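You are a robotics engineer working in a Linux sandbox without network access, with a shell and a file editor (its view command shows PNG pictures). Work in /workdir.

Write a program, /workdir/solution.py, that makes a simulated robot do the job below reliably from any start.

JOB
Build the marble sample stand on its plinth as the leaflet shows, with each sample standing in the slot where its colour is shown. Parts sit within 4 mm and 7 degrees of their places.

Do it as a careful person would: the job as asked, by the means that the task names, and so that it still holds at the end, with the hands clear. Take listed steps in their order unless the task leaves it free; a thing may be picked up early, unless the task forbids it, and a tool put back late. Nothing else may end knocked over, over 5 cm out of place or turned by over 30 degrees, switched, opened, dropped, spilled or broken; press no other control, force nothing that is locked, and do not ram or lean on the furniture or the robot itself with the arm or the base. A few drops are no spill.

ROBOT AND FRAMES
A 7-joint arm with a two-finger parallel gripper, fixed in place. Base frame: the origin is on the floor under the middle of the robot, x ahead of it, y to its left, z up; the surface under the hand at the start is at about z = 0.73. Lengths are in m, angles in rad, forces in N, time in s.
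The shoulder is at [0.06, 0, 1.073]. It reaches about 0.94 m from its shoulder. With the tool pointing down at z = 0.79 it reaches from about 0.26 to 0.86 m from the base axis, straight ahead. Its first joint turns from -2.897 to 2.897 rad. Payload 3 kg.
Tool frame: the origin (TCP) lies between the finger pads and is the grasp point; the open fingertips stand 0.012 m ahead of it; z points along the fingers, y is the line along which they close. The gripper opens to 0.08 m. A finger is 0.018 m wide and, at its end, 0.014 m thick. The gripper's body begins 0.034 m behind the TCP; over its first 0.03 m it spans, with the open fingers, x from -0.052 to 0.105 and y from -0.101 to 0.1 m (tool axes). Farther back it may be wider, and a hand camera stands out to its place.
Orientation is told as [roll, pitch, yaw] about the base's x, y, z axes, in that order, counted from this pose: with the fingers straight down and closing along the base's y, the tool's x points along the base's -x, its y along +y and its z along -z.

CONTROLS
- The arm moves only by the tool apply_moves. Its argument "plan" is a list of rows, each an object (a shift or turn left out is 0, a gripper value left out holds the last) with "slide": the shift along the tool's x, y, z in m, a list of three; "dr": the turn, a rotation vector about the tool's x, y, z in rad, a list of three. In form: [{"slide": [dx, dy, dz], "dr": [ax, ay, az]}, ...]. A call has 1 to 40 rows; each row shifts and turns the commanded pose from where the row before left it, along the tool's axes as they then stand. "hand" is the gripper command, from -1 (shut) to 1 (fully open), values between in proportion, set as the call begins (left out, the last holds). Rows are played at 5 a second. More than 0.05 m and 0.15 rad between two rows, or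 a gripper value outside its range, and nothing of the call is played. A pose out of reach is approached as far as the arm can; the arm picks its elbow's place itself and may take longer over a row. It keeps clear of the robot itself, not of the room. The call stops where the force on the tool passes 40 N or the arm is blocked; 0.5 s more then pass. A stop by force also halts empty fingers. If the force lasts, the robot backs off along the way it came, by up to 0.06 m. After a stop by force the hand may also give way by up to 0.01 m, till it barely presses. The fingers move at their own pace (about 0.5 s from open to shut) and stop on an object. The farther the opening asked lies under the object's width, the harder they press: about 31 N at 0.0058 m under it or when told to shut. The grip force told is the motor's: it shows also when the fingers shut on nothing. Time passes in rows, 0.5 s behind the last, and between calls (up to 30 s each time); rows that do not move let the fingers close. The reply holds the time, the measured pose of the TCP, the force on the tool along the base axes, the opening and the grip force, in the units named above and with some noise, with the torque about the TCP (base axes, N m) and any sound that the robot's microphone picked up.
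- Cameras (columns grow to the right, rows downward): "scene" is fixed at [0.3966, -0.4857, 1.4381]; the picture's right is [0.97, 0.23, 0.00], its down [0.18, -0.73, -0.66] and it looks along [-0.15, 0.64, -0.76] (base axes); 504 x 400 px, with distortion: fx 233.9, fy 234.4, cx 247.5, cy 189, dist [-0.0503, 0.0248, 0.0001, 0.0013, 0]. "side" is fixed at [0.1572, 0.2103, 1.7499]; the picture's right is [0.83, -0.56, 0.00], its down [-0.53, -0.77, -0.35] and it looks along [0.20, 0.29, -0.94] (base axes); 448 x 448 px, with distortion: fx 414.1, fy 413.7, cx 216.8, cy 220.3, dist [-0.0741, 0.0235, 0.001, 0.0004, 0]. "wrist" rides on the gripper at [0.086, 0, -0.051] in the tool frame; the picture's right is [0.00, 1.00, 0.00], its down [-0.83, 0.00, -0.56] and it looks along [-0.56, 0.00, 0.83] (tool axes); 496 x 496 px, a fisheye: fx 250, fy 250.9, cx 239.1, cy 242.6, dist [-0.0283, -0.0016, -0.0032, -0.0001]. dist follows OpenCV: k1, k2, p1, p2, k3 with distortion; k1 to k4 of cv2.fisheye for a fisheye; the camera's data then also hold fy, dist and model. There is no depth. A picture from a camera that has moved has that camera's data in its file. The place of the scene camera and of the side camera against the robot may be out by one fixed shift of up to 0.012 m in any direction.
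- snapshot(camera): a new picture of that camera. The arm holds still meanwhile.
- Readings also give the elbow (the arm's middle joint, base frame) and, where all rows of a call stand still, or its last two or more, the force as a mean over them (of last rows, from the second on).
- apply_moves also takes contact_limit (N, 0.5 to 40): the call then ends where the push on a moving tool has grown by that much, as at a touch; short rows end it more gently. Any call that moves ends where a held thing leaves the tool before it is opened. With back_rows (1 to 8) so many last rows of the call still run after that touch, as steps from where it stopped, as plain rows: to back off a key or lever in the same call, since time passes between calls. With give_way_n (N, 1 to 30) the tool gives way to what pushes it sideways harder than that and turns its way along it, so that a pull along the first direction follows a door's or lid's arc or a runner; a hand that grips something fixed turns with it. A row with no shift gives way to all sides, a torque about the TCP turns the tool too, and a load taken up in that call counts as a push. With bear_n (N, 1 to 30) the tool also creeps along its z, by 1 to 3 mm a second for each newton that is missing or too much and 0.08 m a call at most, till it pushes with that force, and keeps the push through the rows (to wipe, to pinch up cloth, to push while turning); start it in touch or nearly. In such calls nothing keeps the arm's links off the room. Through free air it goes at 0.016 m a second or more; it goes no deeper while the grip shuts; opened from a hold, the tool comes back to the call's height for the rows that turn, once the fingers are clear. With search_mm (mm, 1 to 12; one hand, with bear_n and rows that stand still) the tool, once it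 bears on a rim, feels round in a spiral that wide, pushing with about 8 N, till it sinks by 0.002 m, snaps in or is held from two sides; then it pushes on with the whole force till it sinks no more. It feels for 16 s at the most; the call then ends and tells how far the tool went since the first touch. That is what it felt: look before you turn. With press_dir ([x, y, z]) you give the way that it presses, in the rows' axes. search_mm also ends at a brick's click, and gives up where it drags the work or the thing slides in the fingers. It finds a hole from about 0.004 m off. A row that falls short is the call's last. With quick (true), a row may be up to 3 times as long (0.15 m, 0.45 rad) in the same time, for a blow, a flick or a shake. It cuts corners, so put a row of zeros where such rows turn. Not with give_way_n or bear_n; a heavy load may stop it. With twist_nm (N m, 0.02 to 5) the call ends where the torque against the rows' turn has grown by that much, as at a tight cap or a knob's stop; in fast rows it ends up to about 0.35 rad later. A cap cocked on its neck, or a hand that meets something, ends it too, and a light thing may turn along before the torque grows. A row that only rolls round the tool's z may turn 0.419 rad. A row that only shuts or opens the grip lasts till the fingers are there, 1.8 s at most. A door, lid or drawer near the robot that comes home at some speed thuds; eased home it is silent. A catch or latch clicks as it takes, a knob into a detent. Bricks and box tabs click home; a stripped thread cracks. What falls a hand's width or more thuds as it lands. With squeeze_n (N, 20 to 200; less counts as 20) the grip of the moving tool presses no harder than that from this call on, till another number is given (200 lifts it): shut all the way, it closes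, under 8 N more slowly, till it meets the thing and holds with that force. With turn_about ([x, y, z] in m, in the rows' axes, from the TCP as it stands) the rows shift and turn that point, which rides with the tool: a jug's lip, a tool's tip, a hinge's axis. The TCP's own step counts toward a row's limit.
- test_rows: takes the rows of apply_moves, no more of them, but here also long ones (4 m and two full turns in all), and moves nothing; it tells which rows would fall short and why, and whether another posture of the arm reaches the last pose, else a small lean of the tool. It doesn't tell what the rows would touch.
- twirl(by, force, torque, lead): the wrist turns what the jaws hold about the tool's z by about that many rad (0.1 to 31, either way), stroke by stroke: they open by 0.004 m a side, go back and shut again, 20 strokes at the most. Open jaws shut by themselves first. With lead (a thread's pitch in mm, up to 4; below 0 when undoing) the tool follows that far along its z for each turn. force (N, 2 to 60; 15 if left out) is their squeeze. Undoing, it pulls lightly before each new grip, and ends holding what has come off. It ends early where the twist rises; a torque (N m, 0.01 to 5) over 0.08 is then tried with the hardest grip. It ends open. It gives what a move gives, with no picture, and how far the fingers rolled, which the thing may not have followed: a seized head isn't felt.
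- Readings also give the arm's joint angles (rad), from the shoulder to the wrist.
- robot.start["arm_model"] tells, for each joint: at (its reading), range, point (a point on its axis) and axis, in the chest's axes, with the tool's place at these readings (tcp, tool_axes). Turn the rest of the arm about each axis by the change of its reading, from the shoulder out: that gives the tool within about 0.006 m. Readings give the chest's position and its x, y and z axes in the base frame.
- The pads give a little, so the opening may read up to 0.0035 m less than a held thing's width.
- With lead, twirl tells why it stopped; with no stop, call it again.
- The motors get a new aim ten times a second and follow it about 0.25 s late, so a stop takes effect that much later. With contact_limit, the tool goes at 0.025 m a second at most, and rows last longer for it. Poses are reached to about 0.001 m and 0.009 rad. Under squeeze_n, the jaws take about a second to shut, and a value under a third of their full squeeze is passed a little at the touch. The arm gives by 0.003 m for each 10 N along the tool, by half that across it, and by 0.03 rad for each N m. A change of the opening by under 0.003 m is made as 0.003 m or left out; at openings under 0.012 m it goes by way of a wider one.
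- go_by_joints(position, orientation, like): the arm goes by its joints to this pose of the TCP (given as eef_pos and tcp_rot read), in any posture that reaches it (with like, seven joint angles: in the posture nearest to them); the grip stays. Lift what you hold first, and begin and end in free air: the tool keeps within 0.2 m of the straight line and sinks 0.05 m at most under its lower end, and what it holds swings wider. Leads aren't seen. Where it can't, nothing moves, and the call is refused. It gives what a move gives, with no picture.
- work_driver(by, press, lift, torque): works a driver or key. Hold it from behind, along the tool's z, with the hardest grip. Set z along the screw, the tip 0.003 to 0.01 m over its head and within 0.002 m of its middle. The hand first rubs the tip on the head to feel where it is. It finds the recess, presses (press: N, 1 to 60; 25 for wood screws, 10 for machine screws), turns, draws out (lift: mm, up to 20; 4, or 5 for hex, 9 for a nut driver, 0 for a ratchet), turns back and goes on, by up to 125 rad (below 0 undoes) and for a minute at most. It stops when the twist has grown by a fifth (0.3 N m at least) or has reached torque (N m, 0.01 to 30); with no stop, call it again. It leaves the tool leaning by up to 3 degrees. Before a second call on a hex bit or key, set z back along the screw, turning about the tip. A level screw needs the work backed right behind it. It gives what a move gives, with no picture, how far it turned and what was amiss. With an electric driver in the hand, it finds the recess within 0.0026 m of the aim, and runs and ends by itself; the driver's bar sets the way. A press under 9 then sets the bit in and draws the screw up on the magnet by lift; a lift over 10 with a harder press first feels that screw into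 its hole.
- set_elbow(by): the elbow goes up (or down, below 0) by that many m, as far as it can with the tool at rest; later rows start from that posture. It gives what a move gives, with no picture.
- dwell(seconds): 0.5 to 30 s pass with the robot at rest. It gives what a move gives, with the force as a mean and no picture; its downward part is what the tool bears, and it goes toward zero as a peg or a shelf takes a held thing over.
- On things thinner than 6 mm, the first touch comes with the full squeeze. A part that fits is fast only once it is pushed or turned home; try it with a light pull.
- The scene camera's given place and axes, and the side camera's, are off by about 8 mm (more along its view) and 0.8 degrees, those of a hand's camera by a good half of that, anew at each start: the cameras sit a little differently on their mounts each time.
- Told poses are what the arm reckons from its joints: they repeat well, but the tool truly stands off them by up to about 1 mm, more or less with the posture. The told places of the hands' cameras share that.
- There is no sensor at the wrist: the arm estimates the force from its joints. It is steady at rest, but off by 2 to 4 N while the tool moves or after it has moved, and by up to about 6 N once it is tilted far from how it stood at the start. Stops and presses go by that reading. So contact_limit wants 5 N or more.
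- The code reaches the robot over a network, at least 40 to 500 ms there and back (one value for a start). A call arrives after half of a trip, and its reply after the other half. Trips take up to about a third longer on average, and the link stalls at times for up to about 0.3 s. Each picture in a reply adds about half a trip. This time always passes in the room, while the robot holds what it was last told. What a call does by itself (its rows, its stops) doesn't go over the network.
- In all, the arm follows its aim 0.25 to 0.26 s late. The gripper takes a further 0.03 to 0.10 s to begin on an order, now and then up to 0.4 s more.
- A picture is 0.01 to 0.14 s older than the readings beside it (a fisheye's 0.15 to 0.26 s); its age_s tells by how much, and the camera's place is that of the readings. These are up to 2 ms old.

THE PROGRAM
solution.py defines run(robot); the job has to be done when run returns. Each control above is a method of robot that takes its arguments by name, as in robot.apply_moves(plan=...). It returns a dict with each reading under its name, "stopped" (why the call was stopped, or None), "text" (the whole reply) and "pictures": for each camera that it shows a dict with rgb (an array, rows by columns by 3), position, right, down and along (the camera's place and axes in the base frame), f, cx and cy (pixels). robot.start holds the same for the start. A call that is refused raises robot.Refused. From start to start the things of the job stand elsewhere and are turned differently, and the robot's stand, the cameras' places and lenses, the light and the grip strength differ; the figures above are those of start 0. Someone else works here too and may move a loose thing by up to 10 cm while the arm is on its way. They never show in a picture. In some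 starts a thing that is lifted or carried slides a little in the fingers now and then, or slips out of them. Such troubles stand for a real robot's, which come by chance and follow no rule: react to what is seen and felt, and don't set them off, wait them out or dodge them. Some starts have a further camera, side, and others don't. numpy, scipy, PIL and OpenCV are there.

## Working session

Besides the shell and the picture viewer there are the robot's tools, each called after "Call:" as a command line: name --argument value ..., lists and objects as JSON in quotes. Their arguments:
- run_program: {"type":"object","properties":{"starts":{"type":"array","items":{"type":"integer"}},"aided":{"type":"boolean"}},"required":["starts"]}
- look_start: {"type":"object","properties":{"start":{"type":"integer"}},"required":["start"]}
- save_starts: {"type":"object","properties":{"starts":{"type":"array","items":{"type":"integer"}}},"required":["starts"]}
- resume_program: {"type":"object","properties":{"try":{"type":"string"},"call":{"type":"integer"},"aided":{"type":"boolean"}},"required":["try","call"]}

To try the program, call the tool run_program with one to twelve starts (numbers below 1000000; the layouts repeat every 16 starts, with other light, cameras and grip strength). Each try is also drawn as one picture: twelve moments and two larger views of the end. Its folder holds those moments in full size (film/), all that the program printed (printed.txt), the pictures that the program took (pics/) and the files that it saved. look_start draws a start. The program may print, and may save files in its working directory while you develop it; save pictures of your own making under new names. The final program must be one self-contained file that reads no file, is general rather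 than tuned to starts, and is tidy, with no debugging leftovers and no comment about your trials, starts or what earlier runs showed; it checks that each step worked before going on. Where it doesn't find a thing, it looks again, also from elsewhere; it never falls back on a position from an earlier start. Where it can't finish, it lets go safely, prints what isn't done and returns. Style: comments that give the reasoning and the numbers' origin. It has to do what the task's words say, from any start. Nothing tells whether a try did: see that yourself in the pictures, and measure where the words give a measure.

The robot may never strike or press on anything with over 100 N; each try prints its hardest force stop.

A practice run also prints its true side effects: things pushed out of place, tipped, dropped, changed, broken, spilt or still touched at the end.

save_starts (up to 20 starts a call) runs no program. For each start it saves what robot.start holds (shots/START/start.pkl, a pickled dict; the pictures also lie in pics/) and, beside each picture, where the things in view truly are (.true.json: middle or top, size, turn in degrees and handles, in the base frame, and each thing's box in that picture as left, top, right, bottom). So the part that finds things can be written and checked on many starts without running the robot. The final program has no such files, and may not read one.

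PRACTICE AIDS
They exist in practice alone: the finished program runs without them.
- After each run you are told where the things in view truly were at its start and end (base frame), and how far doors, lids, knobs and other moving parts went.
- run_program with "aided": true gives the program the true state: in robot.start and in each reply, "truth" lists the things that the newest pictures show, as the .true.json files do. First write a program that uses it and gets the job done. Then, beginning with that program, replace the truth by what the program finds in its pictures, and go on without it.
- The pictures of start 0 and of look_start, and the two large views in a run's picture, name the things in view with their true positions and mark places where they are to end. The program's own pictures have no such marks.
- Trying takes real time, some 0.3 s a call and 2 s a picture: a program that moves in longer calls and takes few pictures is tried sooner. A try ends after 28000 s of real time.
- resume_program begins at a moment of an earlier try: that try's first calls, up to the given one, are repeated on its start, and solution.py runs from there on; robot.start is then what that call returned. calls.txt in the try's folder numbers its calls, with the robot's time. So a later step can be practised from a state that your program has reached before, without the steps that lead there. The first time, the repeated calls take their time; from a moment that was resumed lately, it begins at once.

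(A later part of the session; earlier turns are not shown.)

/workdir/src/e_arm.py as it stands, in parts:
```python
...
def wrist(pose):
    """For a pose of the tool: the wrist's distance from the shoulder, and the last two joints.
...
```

Call:
run_program --starts '[200,201,202,203,204,205,206,207,208,209,210,211]'

```text
start 200: the program ran to its end; ended at 587 s after 345 calls; force stops 0; side effects: none; picture: runs/027_start200/film.png
truly, at the start (base frame, m): stepped cheek middle [0.812, 0.38, 0.823], turned -48.0 degrees; stepped cheek middle [0.856, 0.331, 0.823], turned -48.0 degrees; slotted rail middle [0.62, 0.171, 0.742], turned 141.0 degrees; slotted rail middle [0.754, 0.202, 0.742], turned -36.0 degrees; header sign middle [0.412, 0.669, 0.759], turned -48.0 degrees; black marble sample middle [0.327, 0.591, 0.761], turned -48.0 degrees; yellow marble sample middle [0.423, 0.568, 0.761], turned -48.0 degrees; green marble sample middle [0.312, 0.689, 0.761], turned -48.0 degrees; red marble sample middle [0.367, 0.628, 0.761], turned -48.0 degrees; white marble sample middle [0.342, 0.493, 0.761], turned -48.0 degrees; blue marble sample middle [0.286, 0.554, 0.761], turned -48.0 degrees; brown marble sample middle [0.382, 0.531, 0.761], turned -48.0 degrees; pink marble sample middle [0.231, 0.614, 0.761], turned -48.0 degrees; grey marble sample middle [0.271, 0.652, 0.761], turned -48.0 degrees
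truly, at the end (base frame, m): stepped cheek middle [0.541, 0.546, 0.823], turned -45.0 degrees; stepped cheek middle [0.687, 0.399, 0.823], turned -45.0 degrees; slotted rail middle [0.592, 0.45, 0.782], turned 135.0 degrees; slotted rail middle [0.623, 0.482, 0.824], turned -45.0 degrees; header sign middle [0.647, 0.505, 0.903], turned -45.0 degrees; black marble sample middle [0.515, 0.461, 0.765], turned -45.0 degrees; yellow marble sample middle [0.558, 0.417, 0.765], turned -45.0 degrees; green marble sample middle [0.602, 0.373, 0.765], turned -45.0 degrees; red marble sample middle [0.548, 0.493, 0.807], turned -45.0 degrees; white marble sample middle [0.592, 0.449, 0.807], turned -45.0 degrees; blue marble sample middle [0.635, 0.406, 0.807], turned -45.0 degrees; brown marble sample middle [0.579, 0.526, 0.849], turned -45.0 degrees; pink marble sample middle [0.623, 0.482, 0.849], turned -45.0 degrees; grey marble sample middle [0.667, 0.438, 0.849], turned -45.0 degrees; stand plinth middle [0.6, 0.458, 0.741], turned -45.0 degrees; sample holder middle [0.349, 0.611, 0.739], turned -48.0 degrees
The stand is built, and every part was seen in its place.

start 201: the program ran to its end; ended at 541 s after 336 calls; force stops 0; side effects: none; picture: runs/027_start201/film.png
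truly, at the start (base frame, m): stepped cheek middle [0.809, -0.176, 0.823], turned -91.0 degrees; stepped cheek middle [0.808, -0.242, 0.823], turned -91.0 degrees; slotted rail middle [0.386, -0.285, 0.742], turned -44.0 degrees; slotted rail middle [0.626, -0.273, 0.742], turned -97.0 degrees; header sign middle [0.704, 0.331, 0.759], turned -85.0 degrees; black marble sample middle [0.59, 0.321, 0.761], turned -85.0 degrees; yellow marble sample middle [0.652, 0.244, 0.761], turned -85.0 degrees; green marble sample middle [0.637, 0.408, 0.761], turned -85.0 degrees; red marble sample middle [0.645, 0.326, 0.761], turned -85.0 degrees; white marble sample middle [0.542, 0.234, 0.761], turned -85.0 degrees; blue marble sample middle [0.535, 0.316, 0.761], turned -85.0 degrees; brown marble sample middle [0.597, 0.239, 0.761], turned -85.0 degrees; pink marble sample middle [0.528, 0.398, 0.761], turned -85.0 degrees; grey marble sample middle [0.582, 0.403, 0.761], turned -85.0 degrees; stand plinth middle [0.648, 0.0, 0.741], turned -90.0 degrees
truly, at the end (base frame, m): stepped cheek middle [0.667, 0.104, 0.823], turned -90.0 degrees; stepped cheek middle [0.668, -0.104, 0.823], turned -90.0 degrees; slotted rail middle [0.635, 0.0, 0.782], turned 90.0 degrees; slotted rail middle [0.681, 0.0, 0.824], turned -90.0 degrees; header sign middle [0.714, 0.0, 0.903], turned -90.0 degrees; black marble sample middle [0.59, 0.062, 0.765], turned -90.0 degrees; yellow marble sample middle [0.59, 0.0, 0.765], turned -89.0 degrees; green marble sample middle [0.59, -0.062, 0.765], turned -90.0 degrees; red marble sample middle [0.635, 0.062, 0.807], turned -91.0 degrees; white marble sample middle [0.635, 0.0, 0.807], turned -90.0 degrees; blue marble sample middle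 [0.635, -0.062, 0.807], turned -90.0 degrees; brown marble sample middle [0.681, 0.062, 0.849], turned -90.0 degrees; pink marble sample middle [0.681, 0.001, 0.849], turned -90.0 degrees; grey marble sample middle [0.681, -0.062, 0.849], turned -90.0 degrees; stand plinth middle [0.648, 0.0, 0.741], turned -90.0 degrees; sample holder middle [0.62, 0.324, 0.739], turned -85.0 degrees
The stand is built, and every part was seen in its place.

start 202: the program ran to its end; ended at 696 s after 408 calls; force stops 0; side effects: none; picture: runs/027_start202/film.png
truly, at the start (base frame, m): stepped cheek middle [0.743, 0.498, 0.823], turned -39.0 degrees; stepped cheek middle [0.794, 0.456, 0.823], turned -39.0 degrees; slotted rail middle [0.596, 0.155, 0.742], turned -36.0 degrees; slotted rail middle [0.718, 0.197, 0.742], turned -24.0 degrees; header sign middle [0.328, 0.622, 0.759], turned -40.0 degrees; black marble sample middle [0.254, 0.534, 0.761], turned -40.0 degrees; yellow marble sample middle [0.352, 0.524, 0.761], turned -40.0 degrees; green marble sample middle [0.226, 0.629, 0.761], turned -40.0 degrees; red marble sample middle [0.289, 0.576, 0.761], turned -40.0 degrees; white marble sample middle [0.281, 0.439, 0.761], turned -40.0 degrees; blue marble sample middle [0.218, 0.492, 0.761], turned -40.0 degrees; brown marble sample middle [0.317, 0.482, 0.761], turned -40.0 degrees; pink marble sample middle [0.156, 0.545, 0.761], turned -40.0 degrees; grey marble sample middle [0.191, 0.587, 0.761], turned -40.0 degrees
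truly, at the end (base frame, m): stepped cheek middle [0.505, 0.51, 0.823], turned -45.0 degrees; stepped cheek middle [0.652, 0.363, 0.823], turned -45.0 degrees; slotted rail middle [0.556, 0.414, 0.782], turned -45.0 degrees; slotted rail middle [0.589, 0.446, 0.824], turned -45.0 degrees; header sign middle [0.611, 0.47, 0.903], turned -45.0 degrees; black marble sample middle [0.48, 0.426, 0.765], turned -45.0 degrees; yellow marble sample middle [0.523, 0.381, 0.765], turned -45.0 degrees; green marble sample middle [0.567, 0.337, 0.765], turned -45.0 degrees; red marble sample middle [0.512, 0.457, 0.807], turned -45.0 degrees; white marble sample middle [0.556, 0.413, 0.807], turned -45.0 degrees; blue marble sample middle [0.599, 0.369, 0.807], turned -45.0 degrees; brown marble sample middle [0.545, 0.489, 0.849], turned -45.0 degrees; pink marble sample middle [0.588, 0.446, 0.849], turned -45.0 degrees; grey marble sample middle [0.632, 0.402, 0.849], turned -45.0 degrees; stand plinth middle [0.564, 0.423, 0.741], turned -45.0 degrees; leaflet middle [0.577, 0.72, 0.863], turned -43.0 degrees
The right cheek: the arm fell short of its aim.
The stand is built, and every part was seen in its place.

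start 203: the program ran to its end; ended at 508 s after 335 calls; force stops 0; side effects: none; picture: runs/027_start203/film.png
truly, at the start (base frame, m): stepped cheek middle [0.711, -0.099, 0.823], turned -69.0 degrees; stepped cheek middle [0.734, -0.161, 0.823], turned -69.0 degrees; slotted rail middle [0.429, -0.009, 0.742], turned 63.0 degrees; slotted rail middle [0.56, -0.162, 0.742], turned 95.0 degrees; header sign middle [0.647, 0.411, 0.759], turned -81.0 degrees; black marble sample middle [0.534, 0.393, 0.761], turned -81.0 degrees; yellow marble sample middle [0.601, 0.321, 0.761], turned -81.0 degrees; green marble sample middle [0.575, 0.483, 0.761], turned -81.0 degrees; red marble sample middle [0.588, 0.402, 0.761], turned -81.0 degrees; white marble sample middle [0.492, 0.304, 0.761], turned -81.0 degrees; blue marble sample middle [0.479, 0.385, 0.761], turned -81.0 degrees; brown marble sample middle [0.546, 0.312, 0.761], turned -81.0 degrees; pink marble sample middle [0.467, 0.466, 0.761], turned -81.0 degrees; grey marble sample middle [0.521, 0.474, 0.761], turned -81.0 degrees; sample holder middle [0.563, 0.398, 0.739], turned -81.0 degrees; stand plinth middle [0.648, 0.1, 0.741], turned -90.0 degrees
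truly, at the end (base frame, m): stepped cheek middle [0.668, 0.204, 0.823], turned -90.0 degrees; stepped cheek middle [0.668, -0.004, 0.823], turned -90.0 degrees; slotted rail middle [0.636, 0.099, 0.782], turned 90.0 degrees; slotted rail middle [0.681, 0.1, 0.824], turned 90.0 degrees; header sign middle [0.715, 0.1, 0.903], turned -90.0 degrees; black marble sample middle [0.59, 0.161, 0.765], turned -90.0 degrees; yellow marble sample middle [0.59, 0.1, 0.765], turned -90.0 degrees; green marble sample middle [0.59, 0.038, 0.765], turned -90.0 degrees; red marble sample middle [0.636, 0.161, 0.807], turned -90.0 degrees; white marble sample middle [0.636, 0.099, 0.807], turned -90.0 degrees; blue marble sample middle [0.635, 0.037, 0.807], turned -90.0 degrees; brown marble sample middle [0.681, 0.162, 0.849], turned -90.0 degrees; pink marble sample middle [0.681, 0.1, 0.849], turned -90.0 degrees; grey marble sample middle [0.681, 0.038, 0.849], turned -90.0 degrees; stand plinth middle [0.648, 0.1, 0.741], turned -90.0 degrees; cheek holder middle [0.723, -0.13, 0.742], turned -69.0 degrees
The stand is built, and every part was seen in its place.

start 204: the program ran to its end; ended at 833 s after 429 calls; force stops 0; side effects: none; picture: runs/027_start204/film.png
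truly, at the start (base frame, m): stepped cheek middle [0.642, 0.513, 0.823], turned -63.0 degrees; stepped cheek middle [0.672, 0.455, 0.823], turned -63.0 degrees; slotted rail middle [0.29, 0.353, 0.742], turned -105.0 degrees; slotted rail middle [0.581, 0.317, 0.742], turned -60.0 degrees; header sign middle [0.241, 0.792, 0.759], turned -39.0 degrees; black marble sample middle [0.169, 0.703, 0.761], turned -39.0 degrees; yellow marble sample middle [0.267, 0.694, 0.761], turned -39.0 degrees; green marble sample middle [0.14, 0.797, 0.761], turned -39.0 degrees; red marble sample middle [0.203, 0.745, 0.761], turned -39.0 degrees; white marble sample middle [0.198, 0.608, 0.761], turned -39.0 degrees; blue marble sample middle [0.134, 0.66, 0.761], turned -39.0 degrees; brown marble sample middle [0.232, 0.651, 0.761], turned -39.0 degrees; pink marble sample middle [0.07, 0.712, 0.761], turned -39.0 degrees; grey marble sample middle [0.105, 0.754, 0.761], turned -39.0 degrees; sample holder middle [0.188, 0.726, 0.739], turned -39.0 degrees
truly, at the end (base frame, m): stepped cheek middle [0.363, 0.652, 0.823], turned -45.0 degrees; stepped cheek middle [0.51, 0.505, 0.823], turned -45.0 degrees; slotted rail middle [0.415, 0.556, 0.782], turned -45.0 degrees; slotted rail middle [0.447, 0.589, 0.824], turned -45.0 degrees; header sign middle [0.47, 0.611, 0.903], turned -45.0 degrees; black marble sample middle [0.338, 0.567, 0.765], turned -45.0 degrees; yellow marble sample middle [0.381, 0.524, 0.765], turned -45.0 degrees; green marble sample middle [0.426, 0.48, 0.765], turned -45.0 degrees; red marble sample middle [0.371, 0.6, 0.807], turned -45.0 degrees; white marble sample middle [0.415, 0.555, 0.807], turned -45.0 degrees; blue marble sample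 middle [0.458, 0.512, 0.807], turned -45.0 degrees; brown marble sample middle [0.403, 0.632, 0.849], turned -45.0 degrees; pink marble sample middle [0.447, 0.588, 0.849], turned -133.0 degrees; grey marble sample middle [0.491, 0.545, 0.849], turned -46.0 degrees; stand plinth middle [0.423, 0.564, 0.741], turned -45.0 degrees; sample holder middle [0.188, 0.726, 0.739], turned -39.0 degrees
The left sample of the front row: the arm was stopped on its way (stopped in row 4: the held thing left the tool; the commanded pose is now the measured one).
The right sample of the back row: the arm was stopped on its way (stopped in row 8: the held thing left the tool; the commanded pose is now the measured one).
The centre sample of the back row: the arm was stopped on its way (stopped in row 14: the held thing left the tool; the commanded pose is now the measured one).
The stand is built, and every part was seen in its place.

start 205: the program ran to its end; ended at 513 s after 347 calls; force stops 0; side effects: none; picture: runs/027_start205/film.png
truly, at the start (base frame, m): stepped cheek middle [0.717, -0.32, 0.823], turned -92.0 degrees; stepped cheek middle [0.714, -0.386, 0.823], turned -92.0 degrees; slotted rail middle [0.486, -0.117, 0.742], turned 96.0 degrees; slotted rail middle [0.503, -0.38, 0.742], turned 104.0 degrees; header sign middle [0.717, 0.168, 0.759], turned -114.0 degrees; black marble sample middle [0.611, 0.214, 0.761], turned -114.0 degrees; yellow marble sample middle [0.629, 0.117, 0.761], turned -114.0 degrees; green marble sample middle [0.695, 0.267, 0.761], turned -114.0 degrees; red marble sample middle [0.662, 0.192, 0.761], turned -114.0 degrees; white marble sample middle [0.528, 0.161, 0.761], turned -114.0 degrees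; blue marble sample middle [0.561, 0.236, 0.761], turned -114.0 degrees; brown marble sample middle [0.578, 0.139, 0.761], turned -114.0 degrees; pink marble sample middle [0.594, 0.311, 0.761], turned -114.0 degrees; grey marble sample middle [0.644, 0.289, 0.761], turned -114.0 degrees; sample holder middle [0.639, 0.202, 0.739], turned -114.0 degrees; stand plinth middle [0.648, -0.1, 0.741], turned -90.0 degrees
truly, at the end (base frame, m): stepped cheek middle [0.668, 0.004, 0.823], turned -90.0 degrees; stepped cheek middle [0.668, -0.204, 0.823], turned -90.0 degrees; slotted rail middle [0.635, -0.1, 0.782], turned 90.0 degrees; slotted rail middle [0.681, -0.099, 0.824], turned 90.0 degrees; header sign middle [0.715, -0.1, 0.903], turned -90.0 degrees; black marble sample middle [0.59, -0.038, 0.765], turned -90.0 degrees; yellow marble sample middle [0.59, -0.1, 0.765], turned -89.0 degrees; green marble sample middle [0.59, -0.161, 0.765], turned -90.0 degrees; red marble sample middle [0.635, -0.038, 0.807], turned -90.0 degrees; white marble sample middle [0.636, -0.1, 0.807], turned -90.0 degrees; blue marble sample middle [0.635, -0.162, 0.807], turned -90.0 degrees; brown marble sample middle [0.682, -0.037, 0.849], turned -90.0 degrees; pink marble sample middle [0.681, -0.1, 0.849], turned -90.0 degrees; grey marble sample middle [0.681, -0.162, 0.849], turned -90.0 degrees; stand plinth middle [0.648, -0.1, 0.741], turned -90.0 degrees; sample holder middle [0.639, 0.202, 0.739], turned -114.0 degrees
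The stand is built, and every part was seen in its place.

start 206: the program ran to its end; ended at 570 s after 364 calls; force stops 0; side effects: none; picture: runs/027_start206/film.png
truly, at the start (base frame, m): stepped cheek middle [0.776, 0.425, 0.823], turned -47.0 degrees; stepped cheek middle [0.821, 0.377, 0.823], turned -47.0 degrees; slotted rail middle [0.566, 0.067, 0.742], turned -27.0 degrees; slotted rail middle [0.776, 0.192, 0.742], turned -150.0 degrees; header sign middle [0.33, 0.664, 0.759], turned -59.0 degrees; black marble sample middle [0.232, 0.605, 0.761], turned -59.0 degrees; yellow marble sample middle [0.321, 0.563, 0.761], turned -59.0 degrees; green marble sample middle [0.237, 0.703, 0.761], turned -59.0 degrees; red marble sample middle [0.279, 0.633, 0.761], turned -59.0 degrees; white marble sample middle [0.227, 0.506, 0.761], turned -59.0 degrees; blue marble sample middle [0.185, 0.577, 0.761], turned -59.0 degrees; brown marble sample middle [0.274, 0.535, 0.761], turned -59.0 degrees; pink marble sample middle [0.142, 0.647, 0.761], turned -59.0 degrees; grey marble sample middle [0.19, 0.675, 0.761], turned -59.0 degrees; stand plinth middle [0.529, 0.458, 0.741], turned -45.0 degrees; sample holder middle [0.257, 0.62, 0.739], turned -59.0 degrees
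truly, at the end (base frame, m): stepped cheek middle [0.469, 0.546, 0.823], turned -45.0 degrees; stepped cheek middle [0.616, 0.398, 0.823], turned -45.0 degrees; slotted rail middle [0.52, 0.449, 0.782], turned -45.0 degrees; slotted rail middle [0.553, 0.482, 0.824], turned -45.0 degrees; header sign middle [0.576, 0.505, 0.903], turned -45.0 degrees; black marble sample middle [0.444, 0.461, 0.765], turned -45.0 degrees; yellow marble sample middle [0.488, 0.417, 0.765], turned -45.0 degrees; green marble sample middle [0.532, 0.373, 0.765], turned -45.0 degrees; red marble sample middle [0.476, 0.493, 0.807], turned -45.0 degrees; white marble sample middle [0.52, 0.449, 0.807], turned -45.0 degrees; blue marble sample middle [0.564, 0.406, 0.807], turned -45.0 degrees; brown marble sample middle [0.51, 0.526, 0.849], turned -45.0 degrees; pink marble sample middle [0.552, 0.482, 0.849], turned -45.0 degrees; grey marble sample middle [0.596, 0.438, 0.849], turned -45.0 degrees; stand plinth middle [0.529, 0.458, 0.741], turned -45.0 degrees; sample holder middle [0.258, 0.62, 0.739], turned -59.0 degrees
The centre sample of the middle row: it does not come up.
The centre sample of the back row: it does not come up.
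The stand is built, and every part was seen in its place.

start 207: the program ran to its end; ended at 594 s after 358 calls; force stops 0; side effects: none; picture: runs/027_start207/film.png
truly, at the start (base frame, m): stepped cheek middle [0.615, 0.441, 0.823], turned -54.0 degrees; stepped cheek middle [0.654, 0.387, 0.823], turned -54.0 degrees; slotted rail middle [0.6, 0.284, 0.742], turned -48.0 degrees; slotted rail middle [0.444, 0.306, 0.742], turned 155.0 degrees; header sign middle [0.27, 0.831, 0.759], turned -37.0 degrees; black marble sample middle [0.201, 0.739, 0.761], turned -37.0 degrees; yellow marble sample middle [0.299, 0.733, 0.761], turned -37.0 degrees; green marble sample middle [0.169, 0.833, 0.761], turned -37.0 degrees; red marble sample middle [0.234, 0.783, 0.761], turned -37.0 degrees; white marble sample middle [0.233, 0.646, 0.761], turned -37.0 degrees; blue marble sample middle [0.167, 0.696, 0.761], turned -37.0 degrees; brown marble sample middle [0.266, 0.69, 0.761], turned -37.0 degrees; pink marble sample middle [0.102, 0.745, 0.761], turned -37.0 degrees; grey marble sample middle [0.135, 0.789, 0.761], turned -37.0 degrees; sample holder middle [0.219, 0.763, 0.739], turned -37.0 degrees
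truly, at the end (base frame, m): stepped cheek middle [0.364, 0.652, 0.823], turned -45.0 degrees; stepped cheek middle [0.51, 0.505, 0.823], turned -45.0 degrees; slotted rail middle [0.415, 0.556, 0.782], turned -45.0 degrees; slotted rail middle [0.447, 0.588, 0.824], turned 135.0 degrees; header sign middle [0.471, 0.611, 0.903], turned -45.0 degrees; black marble sample middle [0.338, 0.567, 0.765], turned -46.0 degrees; yellow marble sample middle [0.382, 0.523, 0.765], turned -45.0 degrees; green marble sample middle [0.425, 0.48, 0.765], turned -45.0 degrees; red marble sample middle [0.372, 0.6, 0.807], turned -45.0 degrees; white marble sample middle [0.415, 0.555, 0.807], turned -45.0 degrees; blue marble sample middle [0.458, 0.511, 0.807], turned -45.0 degrees; brown marble sample middle [0.403, 0.631, 0.849], turned -44.0 degrees; pink marble sample middle [0.447, 0.588, 0.849], turned -45.0 degrees; grey marble sample middle [0.491, 0.544, 0.849], turned -45.0 degrees; stand plinth middle [0.423, 0.564, 0.741], turned -45.0 degrees; cheek holder middle [0.634, 0.414, 0.742], turned -54.0 degrees
The stand is built, and every part was seen in its place.

start 208: the program ran to its end; ended at 520 s after 333 calls; force stops 0; side effects: none; picture: runs/027_start208/film.png
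truly, at the start (base frame, m): stepped cheek middle [0.668, 0.485, 0.823], turned -49.0 degrees; stepped cheek middle [0.712, 0.436, 0.823], turned -49.0 degrees; slotted rail middle [0.465, 0.214, 0.742], turned -176.0 degrees; slotted rail middle [0.603, 0.313, 0.742], turned -61.0 degrees; header sign middle [0.233, 0.802, 0.759], turned -54.0 degrees; black marble sample middle [0.141, 0.734, 0.761], turned -54.0 degrees; yellow marble sample middle [0.234, 0.701, 0.761], turned -54.0 degrees; green marble sample middle [0.136, 0.833, 0.761], turned -54.0 degrees; red marble sample middle [0.185, 0.767, 0.761], turned -54.0 degrees; white marble sample middle [0.145, 0.635, 0.761], turned -54.0 degrees; blue marble sample middle [0.096, 0.701, 0.761], turned -54.0 degrees; brown marble sample middle [0.189, 0.668, 0.761], turned -54.0 degrees; pink marble sample middle [0.048, 0.767, 0.761], turned -54.0 degrees; grey marble sample middle [0.092, 0.8, 0.761], turned -54.0 degrees; stand plinth middle [0.423, 0.564, 0.741], turned -45.0 degrees
truly, at the end (base frame, m): stepped cheek middle [0.363, 0.652, 0.823], turned -45.0 degrees; stepped cheek middle [0.511, 0.505, 0.823], turned -45.0 degrees; slotted rail middle [0.447, 0.588, 0.824], turned -45.0 degrees; slotted rail middle [0.414, 0.556, 0.782], turned -45.0 degrees; header sign middle [0.47, 0.611, 0.903], turned -45.0 degrees; black marble sample middle [0.338, 0.567, 0.765], turned -45.0 degrees; yellow marble sample middle [0.381, 0.523, 0.765], turned -45.0 degrees; green marble sample middle [0.425, 0.48, 0.765], turned -45.0 degrees; red marble sample middle [0.371, 0.6, 0.807], turned -45.0 degrees; white marble sample middle [0.414, 0.556, 0.807], turned -45.0 degrees; blue marble sample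 middle [0.458, 0.513, 0.807], turned -45.0 degrees; brown marble sample middle [0.403, 0.632, 0.849], turned -45.0 degrees; pink marble sample middle [0.446, 0.588, 0.849], turned -45.0 degrees; grey marble sample middle [0.491, 0.545, 0.849], turned -44.0 degrees; stand plinth middle [0.423, 0.564, 0.741], turned -45.0 degrees; sample holder middle [0.165, 0.752, 0.739], turned -54.0 degrees
The stand is built, and every part was seen in its place.

start 209: the program ran to its end; ended at 525 s after 346 calls; force stops 0; side effects: none; picture: runs/027_start209/film.png
truly, at the start (base frame, m): stepped cheek middle [0.727, -0.338, 0.823], turned -104.0 degrees; stepped cheek middle [0.711, -0.402, 0.823], turned -104.0 degrees; slotted rail middle [0.421, -0.282, 0.742], turned 169.0 degrees; slotted rail middle [0.605, -0.364, 0.742], turned -91.0 degrees; header sign middle [0.625, 0.187, 0.759], turned -97.0 degrees; black marble sample middle [0.511, 0.201, 0.761], turned -97.0 degrees; yellow marble sample middle [0.556, 0.113, 0.761], turned -97.0 degrees; green marble sample middle [0.576, 0.275, 0.761], turned -97.0 degrees; red marble sample middle [0.566, 0.194, 0.761], turned -97.0 degrees; white marble sample middle [0.447, 0.127, 0.761], turned -97.0 degrees; blue marble sample middle [0.457, 0.208, 0.761], turned -97.0 degrees; brown marble sample middle [0.501, 0.12, 0.761], turned -97.0 degrees; pink marble sample middle [0.467, 0.289, 0.761], turned -97.0 degrees; grey marble sample middle [0.522, 0.282, 0.761], turned -97.0 degrees; sample holder middle [0.541, 0.197, 0.739], turned -97.0 degrees; white marble tile middle [0.532, 0.417, 0.737], turned -94.0 degrees
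truly, at the end (base frame, m): stepped cheek middle [0.668, 0.004, 0.823], turned -90.0 degrees; stepped cheek middle [0.668, -0.204, 0.823], turned -90.0 degrees; slotted rail middle [0.636, -0.1, 0.782], turned 90.0 degrees; slotted rail middle [0.682, -0.1, 0.824], turned -90.0 degrees; header sign middle [0.714, -0.1, 0.903], turned -90.0 degrees; black marble sample middle [0.59, -0.038, 0.765], turned -90.0 degrees; yellow marble sample middle [0.59, -0.1, 0.765], turned -90.0 degrees; green marble sample middle [0.59, -0.162, 0.765], turned -90.0 degrees; red marble sample middle [0.636, -0.039, 0.807], turned -90.0 degrees; white marble sample middle [0.635, -0.1, 0.807], turned -90.0 degrees; blue marble sample middle [0.636, -0.162, 0.807], turned -90.0 degrees; brown marble sample middle [0.681, -0.038, 0.849], turned -90.0 degrees; pink marble sample middle [0.681, -0.1, 0.849], turned -90.0 degrees; grey marble sample middle [0.682, -0.162, 0.849], turned -90.0 degrees; stand plinth middle [0.648, -0.1, 0.741], turned -90.0 degrees; sample holder middle [0.541, 0.197, 0.739], turned -97.0 degrees
The front rail: it is not where it was.
The stand is built, and every part was seen in its place.

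start 210: the program ran to its end; ended at 648 s after 341 calls; force stops 0; side effects: none; picture: runs/027_start210/film.png
truly, at the start (base frame, m): stepped cheek middle [0.857, -0.198, 0.823], turned -117.0 degrees; stepped cheek middle [0.827, -0.257, 0.823], turned -117.0 degrees; slotted rail middle [0.417, -0.071, 0.742], turned 59.0 degrees; slotted rail middle [0.659, -0.316, 0.742], turned -121.0 degrees; header sign middle [0.754, 0.243, 0.759], turned -95.0 degrees; black marble sample middle [0.64, 0.253, 0.761], turned -95.0 degrees; yellow marble sample middle [0.688, 0.166, 0.761], turned -95.0 degrees; green marble sample middle [0.701, 0.33, 0.761], turned -95.0 degrees; red marble sample middle [0.695, 0.248, 0.761], turned -95.0 degrees; white marble sample middle [0.578, 0.175, 0.761], turned -95.0 degrees; blue marble sample middle [0.585, 0.257, 0.761], turned -95.0 degrees; brown marble sample middle [0.633, 0.171, 0.761], turned -95.0 degrees; pink marble sample middle [0.592, 0.339, 0.761], turned -95.0 degrees; grey marble sample middle [0.647, 0.334, 0.761], turned -95.0 degrees; sample holder middle [0.67, 0.25, 0.739], turned -95.0 degrees; stand plinth middle [0.648, -0.05, 0.741], turned -90.0 degrees
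truly, at the end (base frame, m): stepped cheek middle [0.668, 0.054, 0.823], turned -90.0 degrees; stepped cheek middle [0.668, -0.154, 0.823], turned -90.0 degrees; slotted rail middle [0.637, -0.051, 0.782], turned 90.0 degrees; slotted rail middle [0.682, -0.05, 0.824], turned -90.0 degrees; header sign middle [0.715, -0.05, 0.903], turned -90.0 degrees; black marble sample middle [0.59, 0.012, 0.765], turned -90.0 degrees; yellow marble sample middle [0.59, -0.05, 0.765], turned -90.0 degrees; green marble sample middle [0.59, -0.112, 0.765], turned -90.0 degrees; red marble sample middle [0.637, 0.012, 0.807], turned -90.0 degrees; white marble sample middle [0.636, -0.051, 0.807], turned -90.0 degrees; blue marble sample middle [0.637, -0.112, 0.807], turned -90.0 degrees; brown marble sample middle [0.681, 0.011, 0.849], turned -90.0 degrees; pink marble sample middle [0.681, -0.05, 0.849], turned -90.0 degrees; grey marble sample middle [0.682, -0.112, 0.849], turned -89.0 degrees; stand plinth middle [0.648, -0.05, 0.741], turned -90.0 degrees; sample holder middle [0.67, 0.25, 0.739], turned -95.0 degrees
The stand is built, and every part was seen in its place.

start 211: the program ran to its end; ended at 643 s after 356 calls; force stops 0; side effects: none; picture: runs/027_start211/film.png
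truly, at the start (base frame, m): stepped cheek middle [0.762, 0.419, 0.823], turned -52.0 degrees; stepped cheek middle [0.803, 0.368, 0.823], turned -52.0 degrees; slotted rail middle [0.513, 0.164, 0.742], turned 134.0 degrees; slotted rail middle [0.709, 0.221, 0.742], turned -59.0 degrees; header sign middle [0.404, 0.745, 0.759], turned -48.0 degrees; black marble sample middle [0.319, 0.667, 0.761], turned -48.0 degrees; yellow marble sample middle [0.415, 0.644, 0.761], turned -48.0 degrees; green marble sample middle [0.305, 0.765, 0.761], turned -48.0 degrees; red marble sample middle [0.36, 0.704, 0.761], turned -48.0 degrees; white marble sample middle [0.334, 0.57, 0.761], turned -48.0 degrees; blue marble sample middle [0.279, 0.63, 0.761], turned -48.0 degrees; brown marble sample middle [0.375, 0.607, 0.761], turned -48.0 degrees; pink marble sample middle [0.224, 0.691, 0.761], turned -48.0 degrees; grey marble sample middle [0.264, 0.728, 0.761], turned -48.0 degrees; stand plinth middle [0.529, 0.458, 0.741], turned -45.0 degrees
truly, at the end (base frame, m): stepped cheek middle [0.469, 0.546, 0.823], turned -45.0 degrees; stepped cheek middle [0.616, 0.399, 0.823], turned -45.0 degrees; slotted rail middle [0.52, 0.449, 0.782], turned 135.0 degrees; slotted rail middle [0.552, 0.482, 0.824], turned -45.0 degrees; header sign middle [0.576, 0.505, 0.903], turned -45.0 degrees; black marble sample middle [0.444, 0.46, 0.765], turned -45.0 degrees; yellow marble sample middle [0.488, 0.417, 0.765], turned -45.0 degrees; green marble sample middle [0.532, 0.373, 0.765], turned -45.0 degrees; red marble sample middle [0.476, 0.492, 0.807], turned -45.0 degrees; white marble sample middle [0.52, 0.449, 0.807], turned -45.0 degrees; blue marble sample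 middle [0.564, 0.405, 0.807], turned -44.0 degrees; brown marble sample middle [0.509, 0.525, 0.849], turned -45.0 degrees; pink marble sample middle [0.553, 0.481, 0.849], turned -45.0 degrees; grey marble sample middle [0.596, 0.439, 0.849], turned -45.0 degrees; stand plinth middle [0.529, 0.458, 0.741], turned -45.0 degrees; cheek holder middle [0.782, 0.393, 0.742], turned -52.0 degrees
The stand is built, and every part was seen in its place.
```

View /workdir/runs/027_start204/film.png

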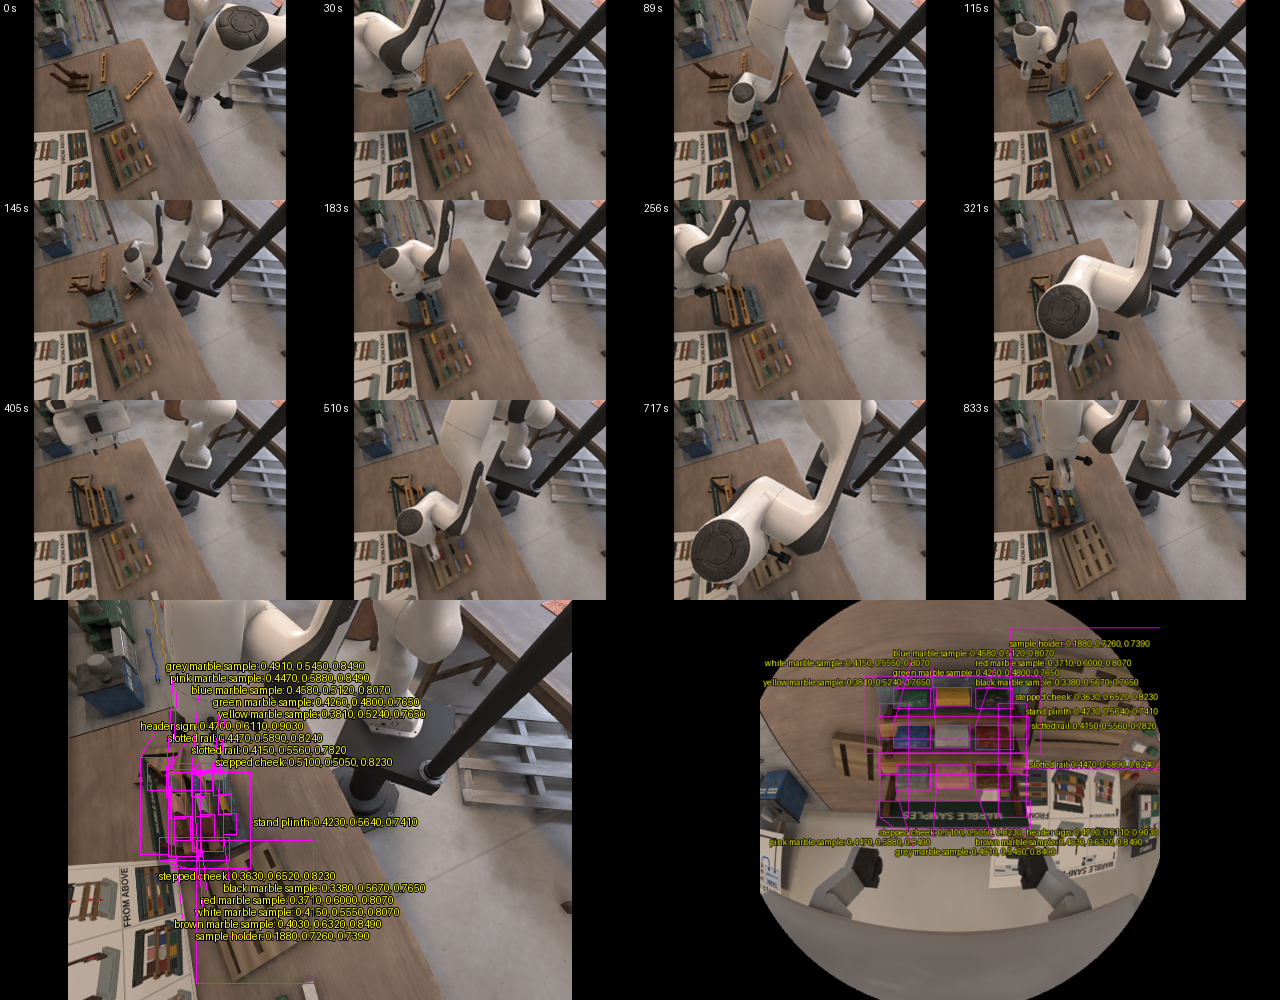

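```bash
cd /workdir && cp solution.py old/solution_final_027.py && ls runs/027_start204 runs/027_start204/film && ls runs/027_start204/pics | wc -l && ls runs/027_start204/pics | tail -6 && tail -5 runs/027_start204/calls.txt | cut -c1-200 && grep -n -i 'left the tool\|thud' runs/027_start204/calls.txt | cut -c1-200
```

```text
runs/027_start204:
calls.txt
film
film.png
pics
printed.txt
solution.py

runs/027_start204/film:
00_0s.png
01_30s.png
02_89s.png
03_115s.png
04_145s.png
05_183s.png
06_256s.png
07_321s.png
08_405s.png
09_510s.png
10_717s.png
11_833s.png
272
471_wrist.json
471_wrist.png
474_wrist.json
474_wrist.png
477_wrist.json
477_wrist.png
425 828.4 s apply_moves
426 828.7 s snapshot
427 830.2 s apply_moves
428 832.5 s apply_moves
429 832.9 s snapshot
```

```bash
cd /workdir && ls runs/027_start204/pics/*wrist.png | tail -24 | xargs -n1 basename | tr '\n' ' ' && python - <<'E'
import cv2,glob,numpy as np
F=sorted(glob.glob('runs/027_start204/pics/*wrist.png'))
im=cv2.imread(F[-1])[::-1,::-1]
a=cv2.resize(np.ascontiguousarray(im[200:420,110:390]),None,fx=4,fy=4,interpolation=cv2.INTER_CUBIC)
a=((a/255.)**.7*255).astype(np.uint8)
cv2.imwrite('pics/t.png',a)
ims=[((cv2.imread(f)[::-1,::-1]/255.)**.7*255).astype(np.uint8)[100:470,60:440] for f in F[-20:]]
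for i,f in zip(ims,F[-20:]): pass
ims=[cv2.putText(np.ascontiguousarray(i),f[-13:-10],(4,20),0,.7,(0,255,255),2) for i,f in zip(ims,F[-20:])]
cv2.imwrite('pics/t2.png',np.vstack([np.hstack(ims[r:r+5]) for r in range(0,20,5)]))
E
```

```text
401_wrist.png 407_wrist.png 411_wrist.png 413_wrist.png 415_wrist.png 419_wrist.png 425_wrist.png 427_wrist.png 429_wrist.png 431_wrist.png 434_wrist.png 438_wrist.png 445_wrist.png 449_wrist.png 451_wrist.png 453_wrist.png 457_wrist.png 463_wrist.png 465_wrist.png 467_wrist.png 469_wrist.png 471_wrist.png 474_wrist.png 477_wrist.png 
```

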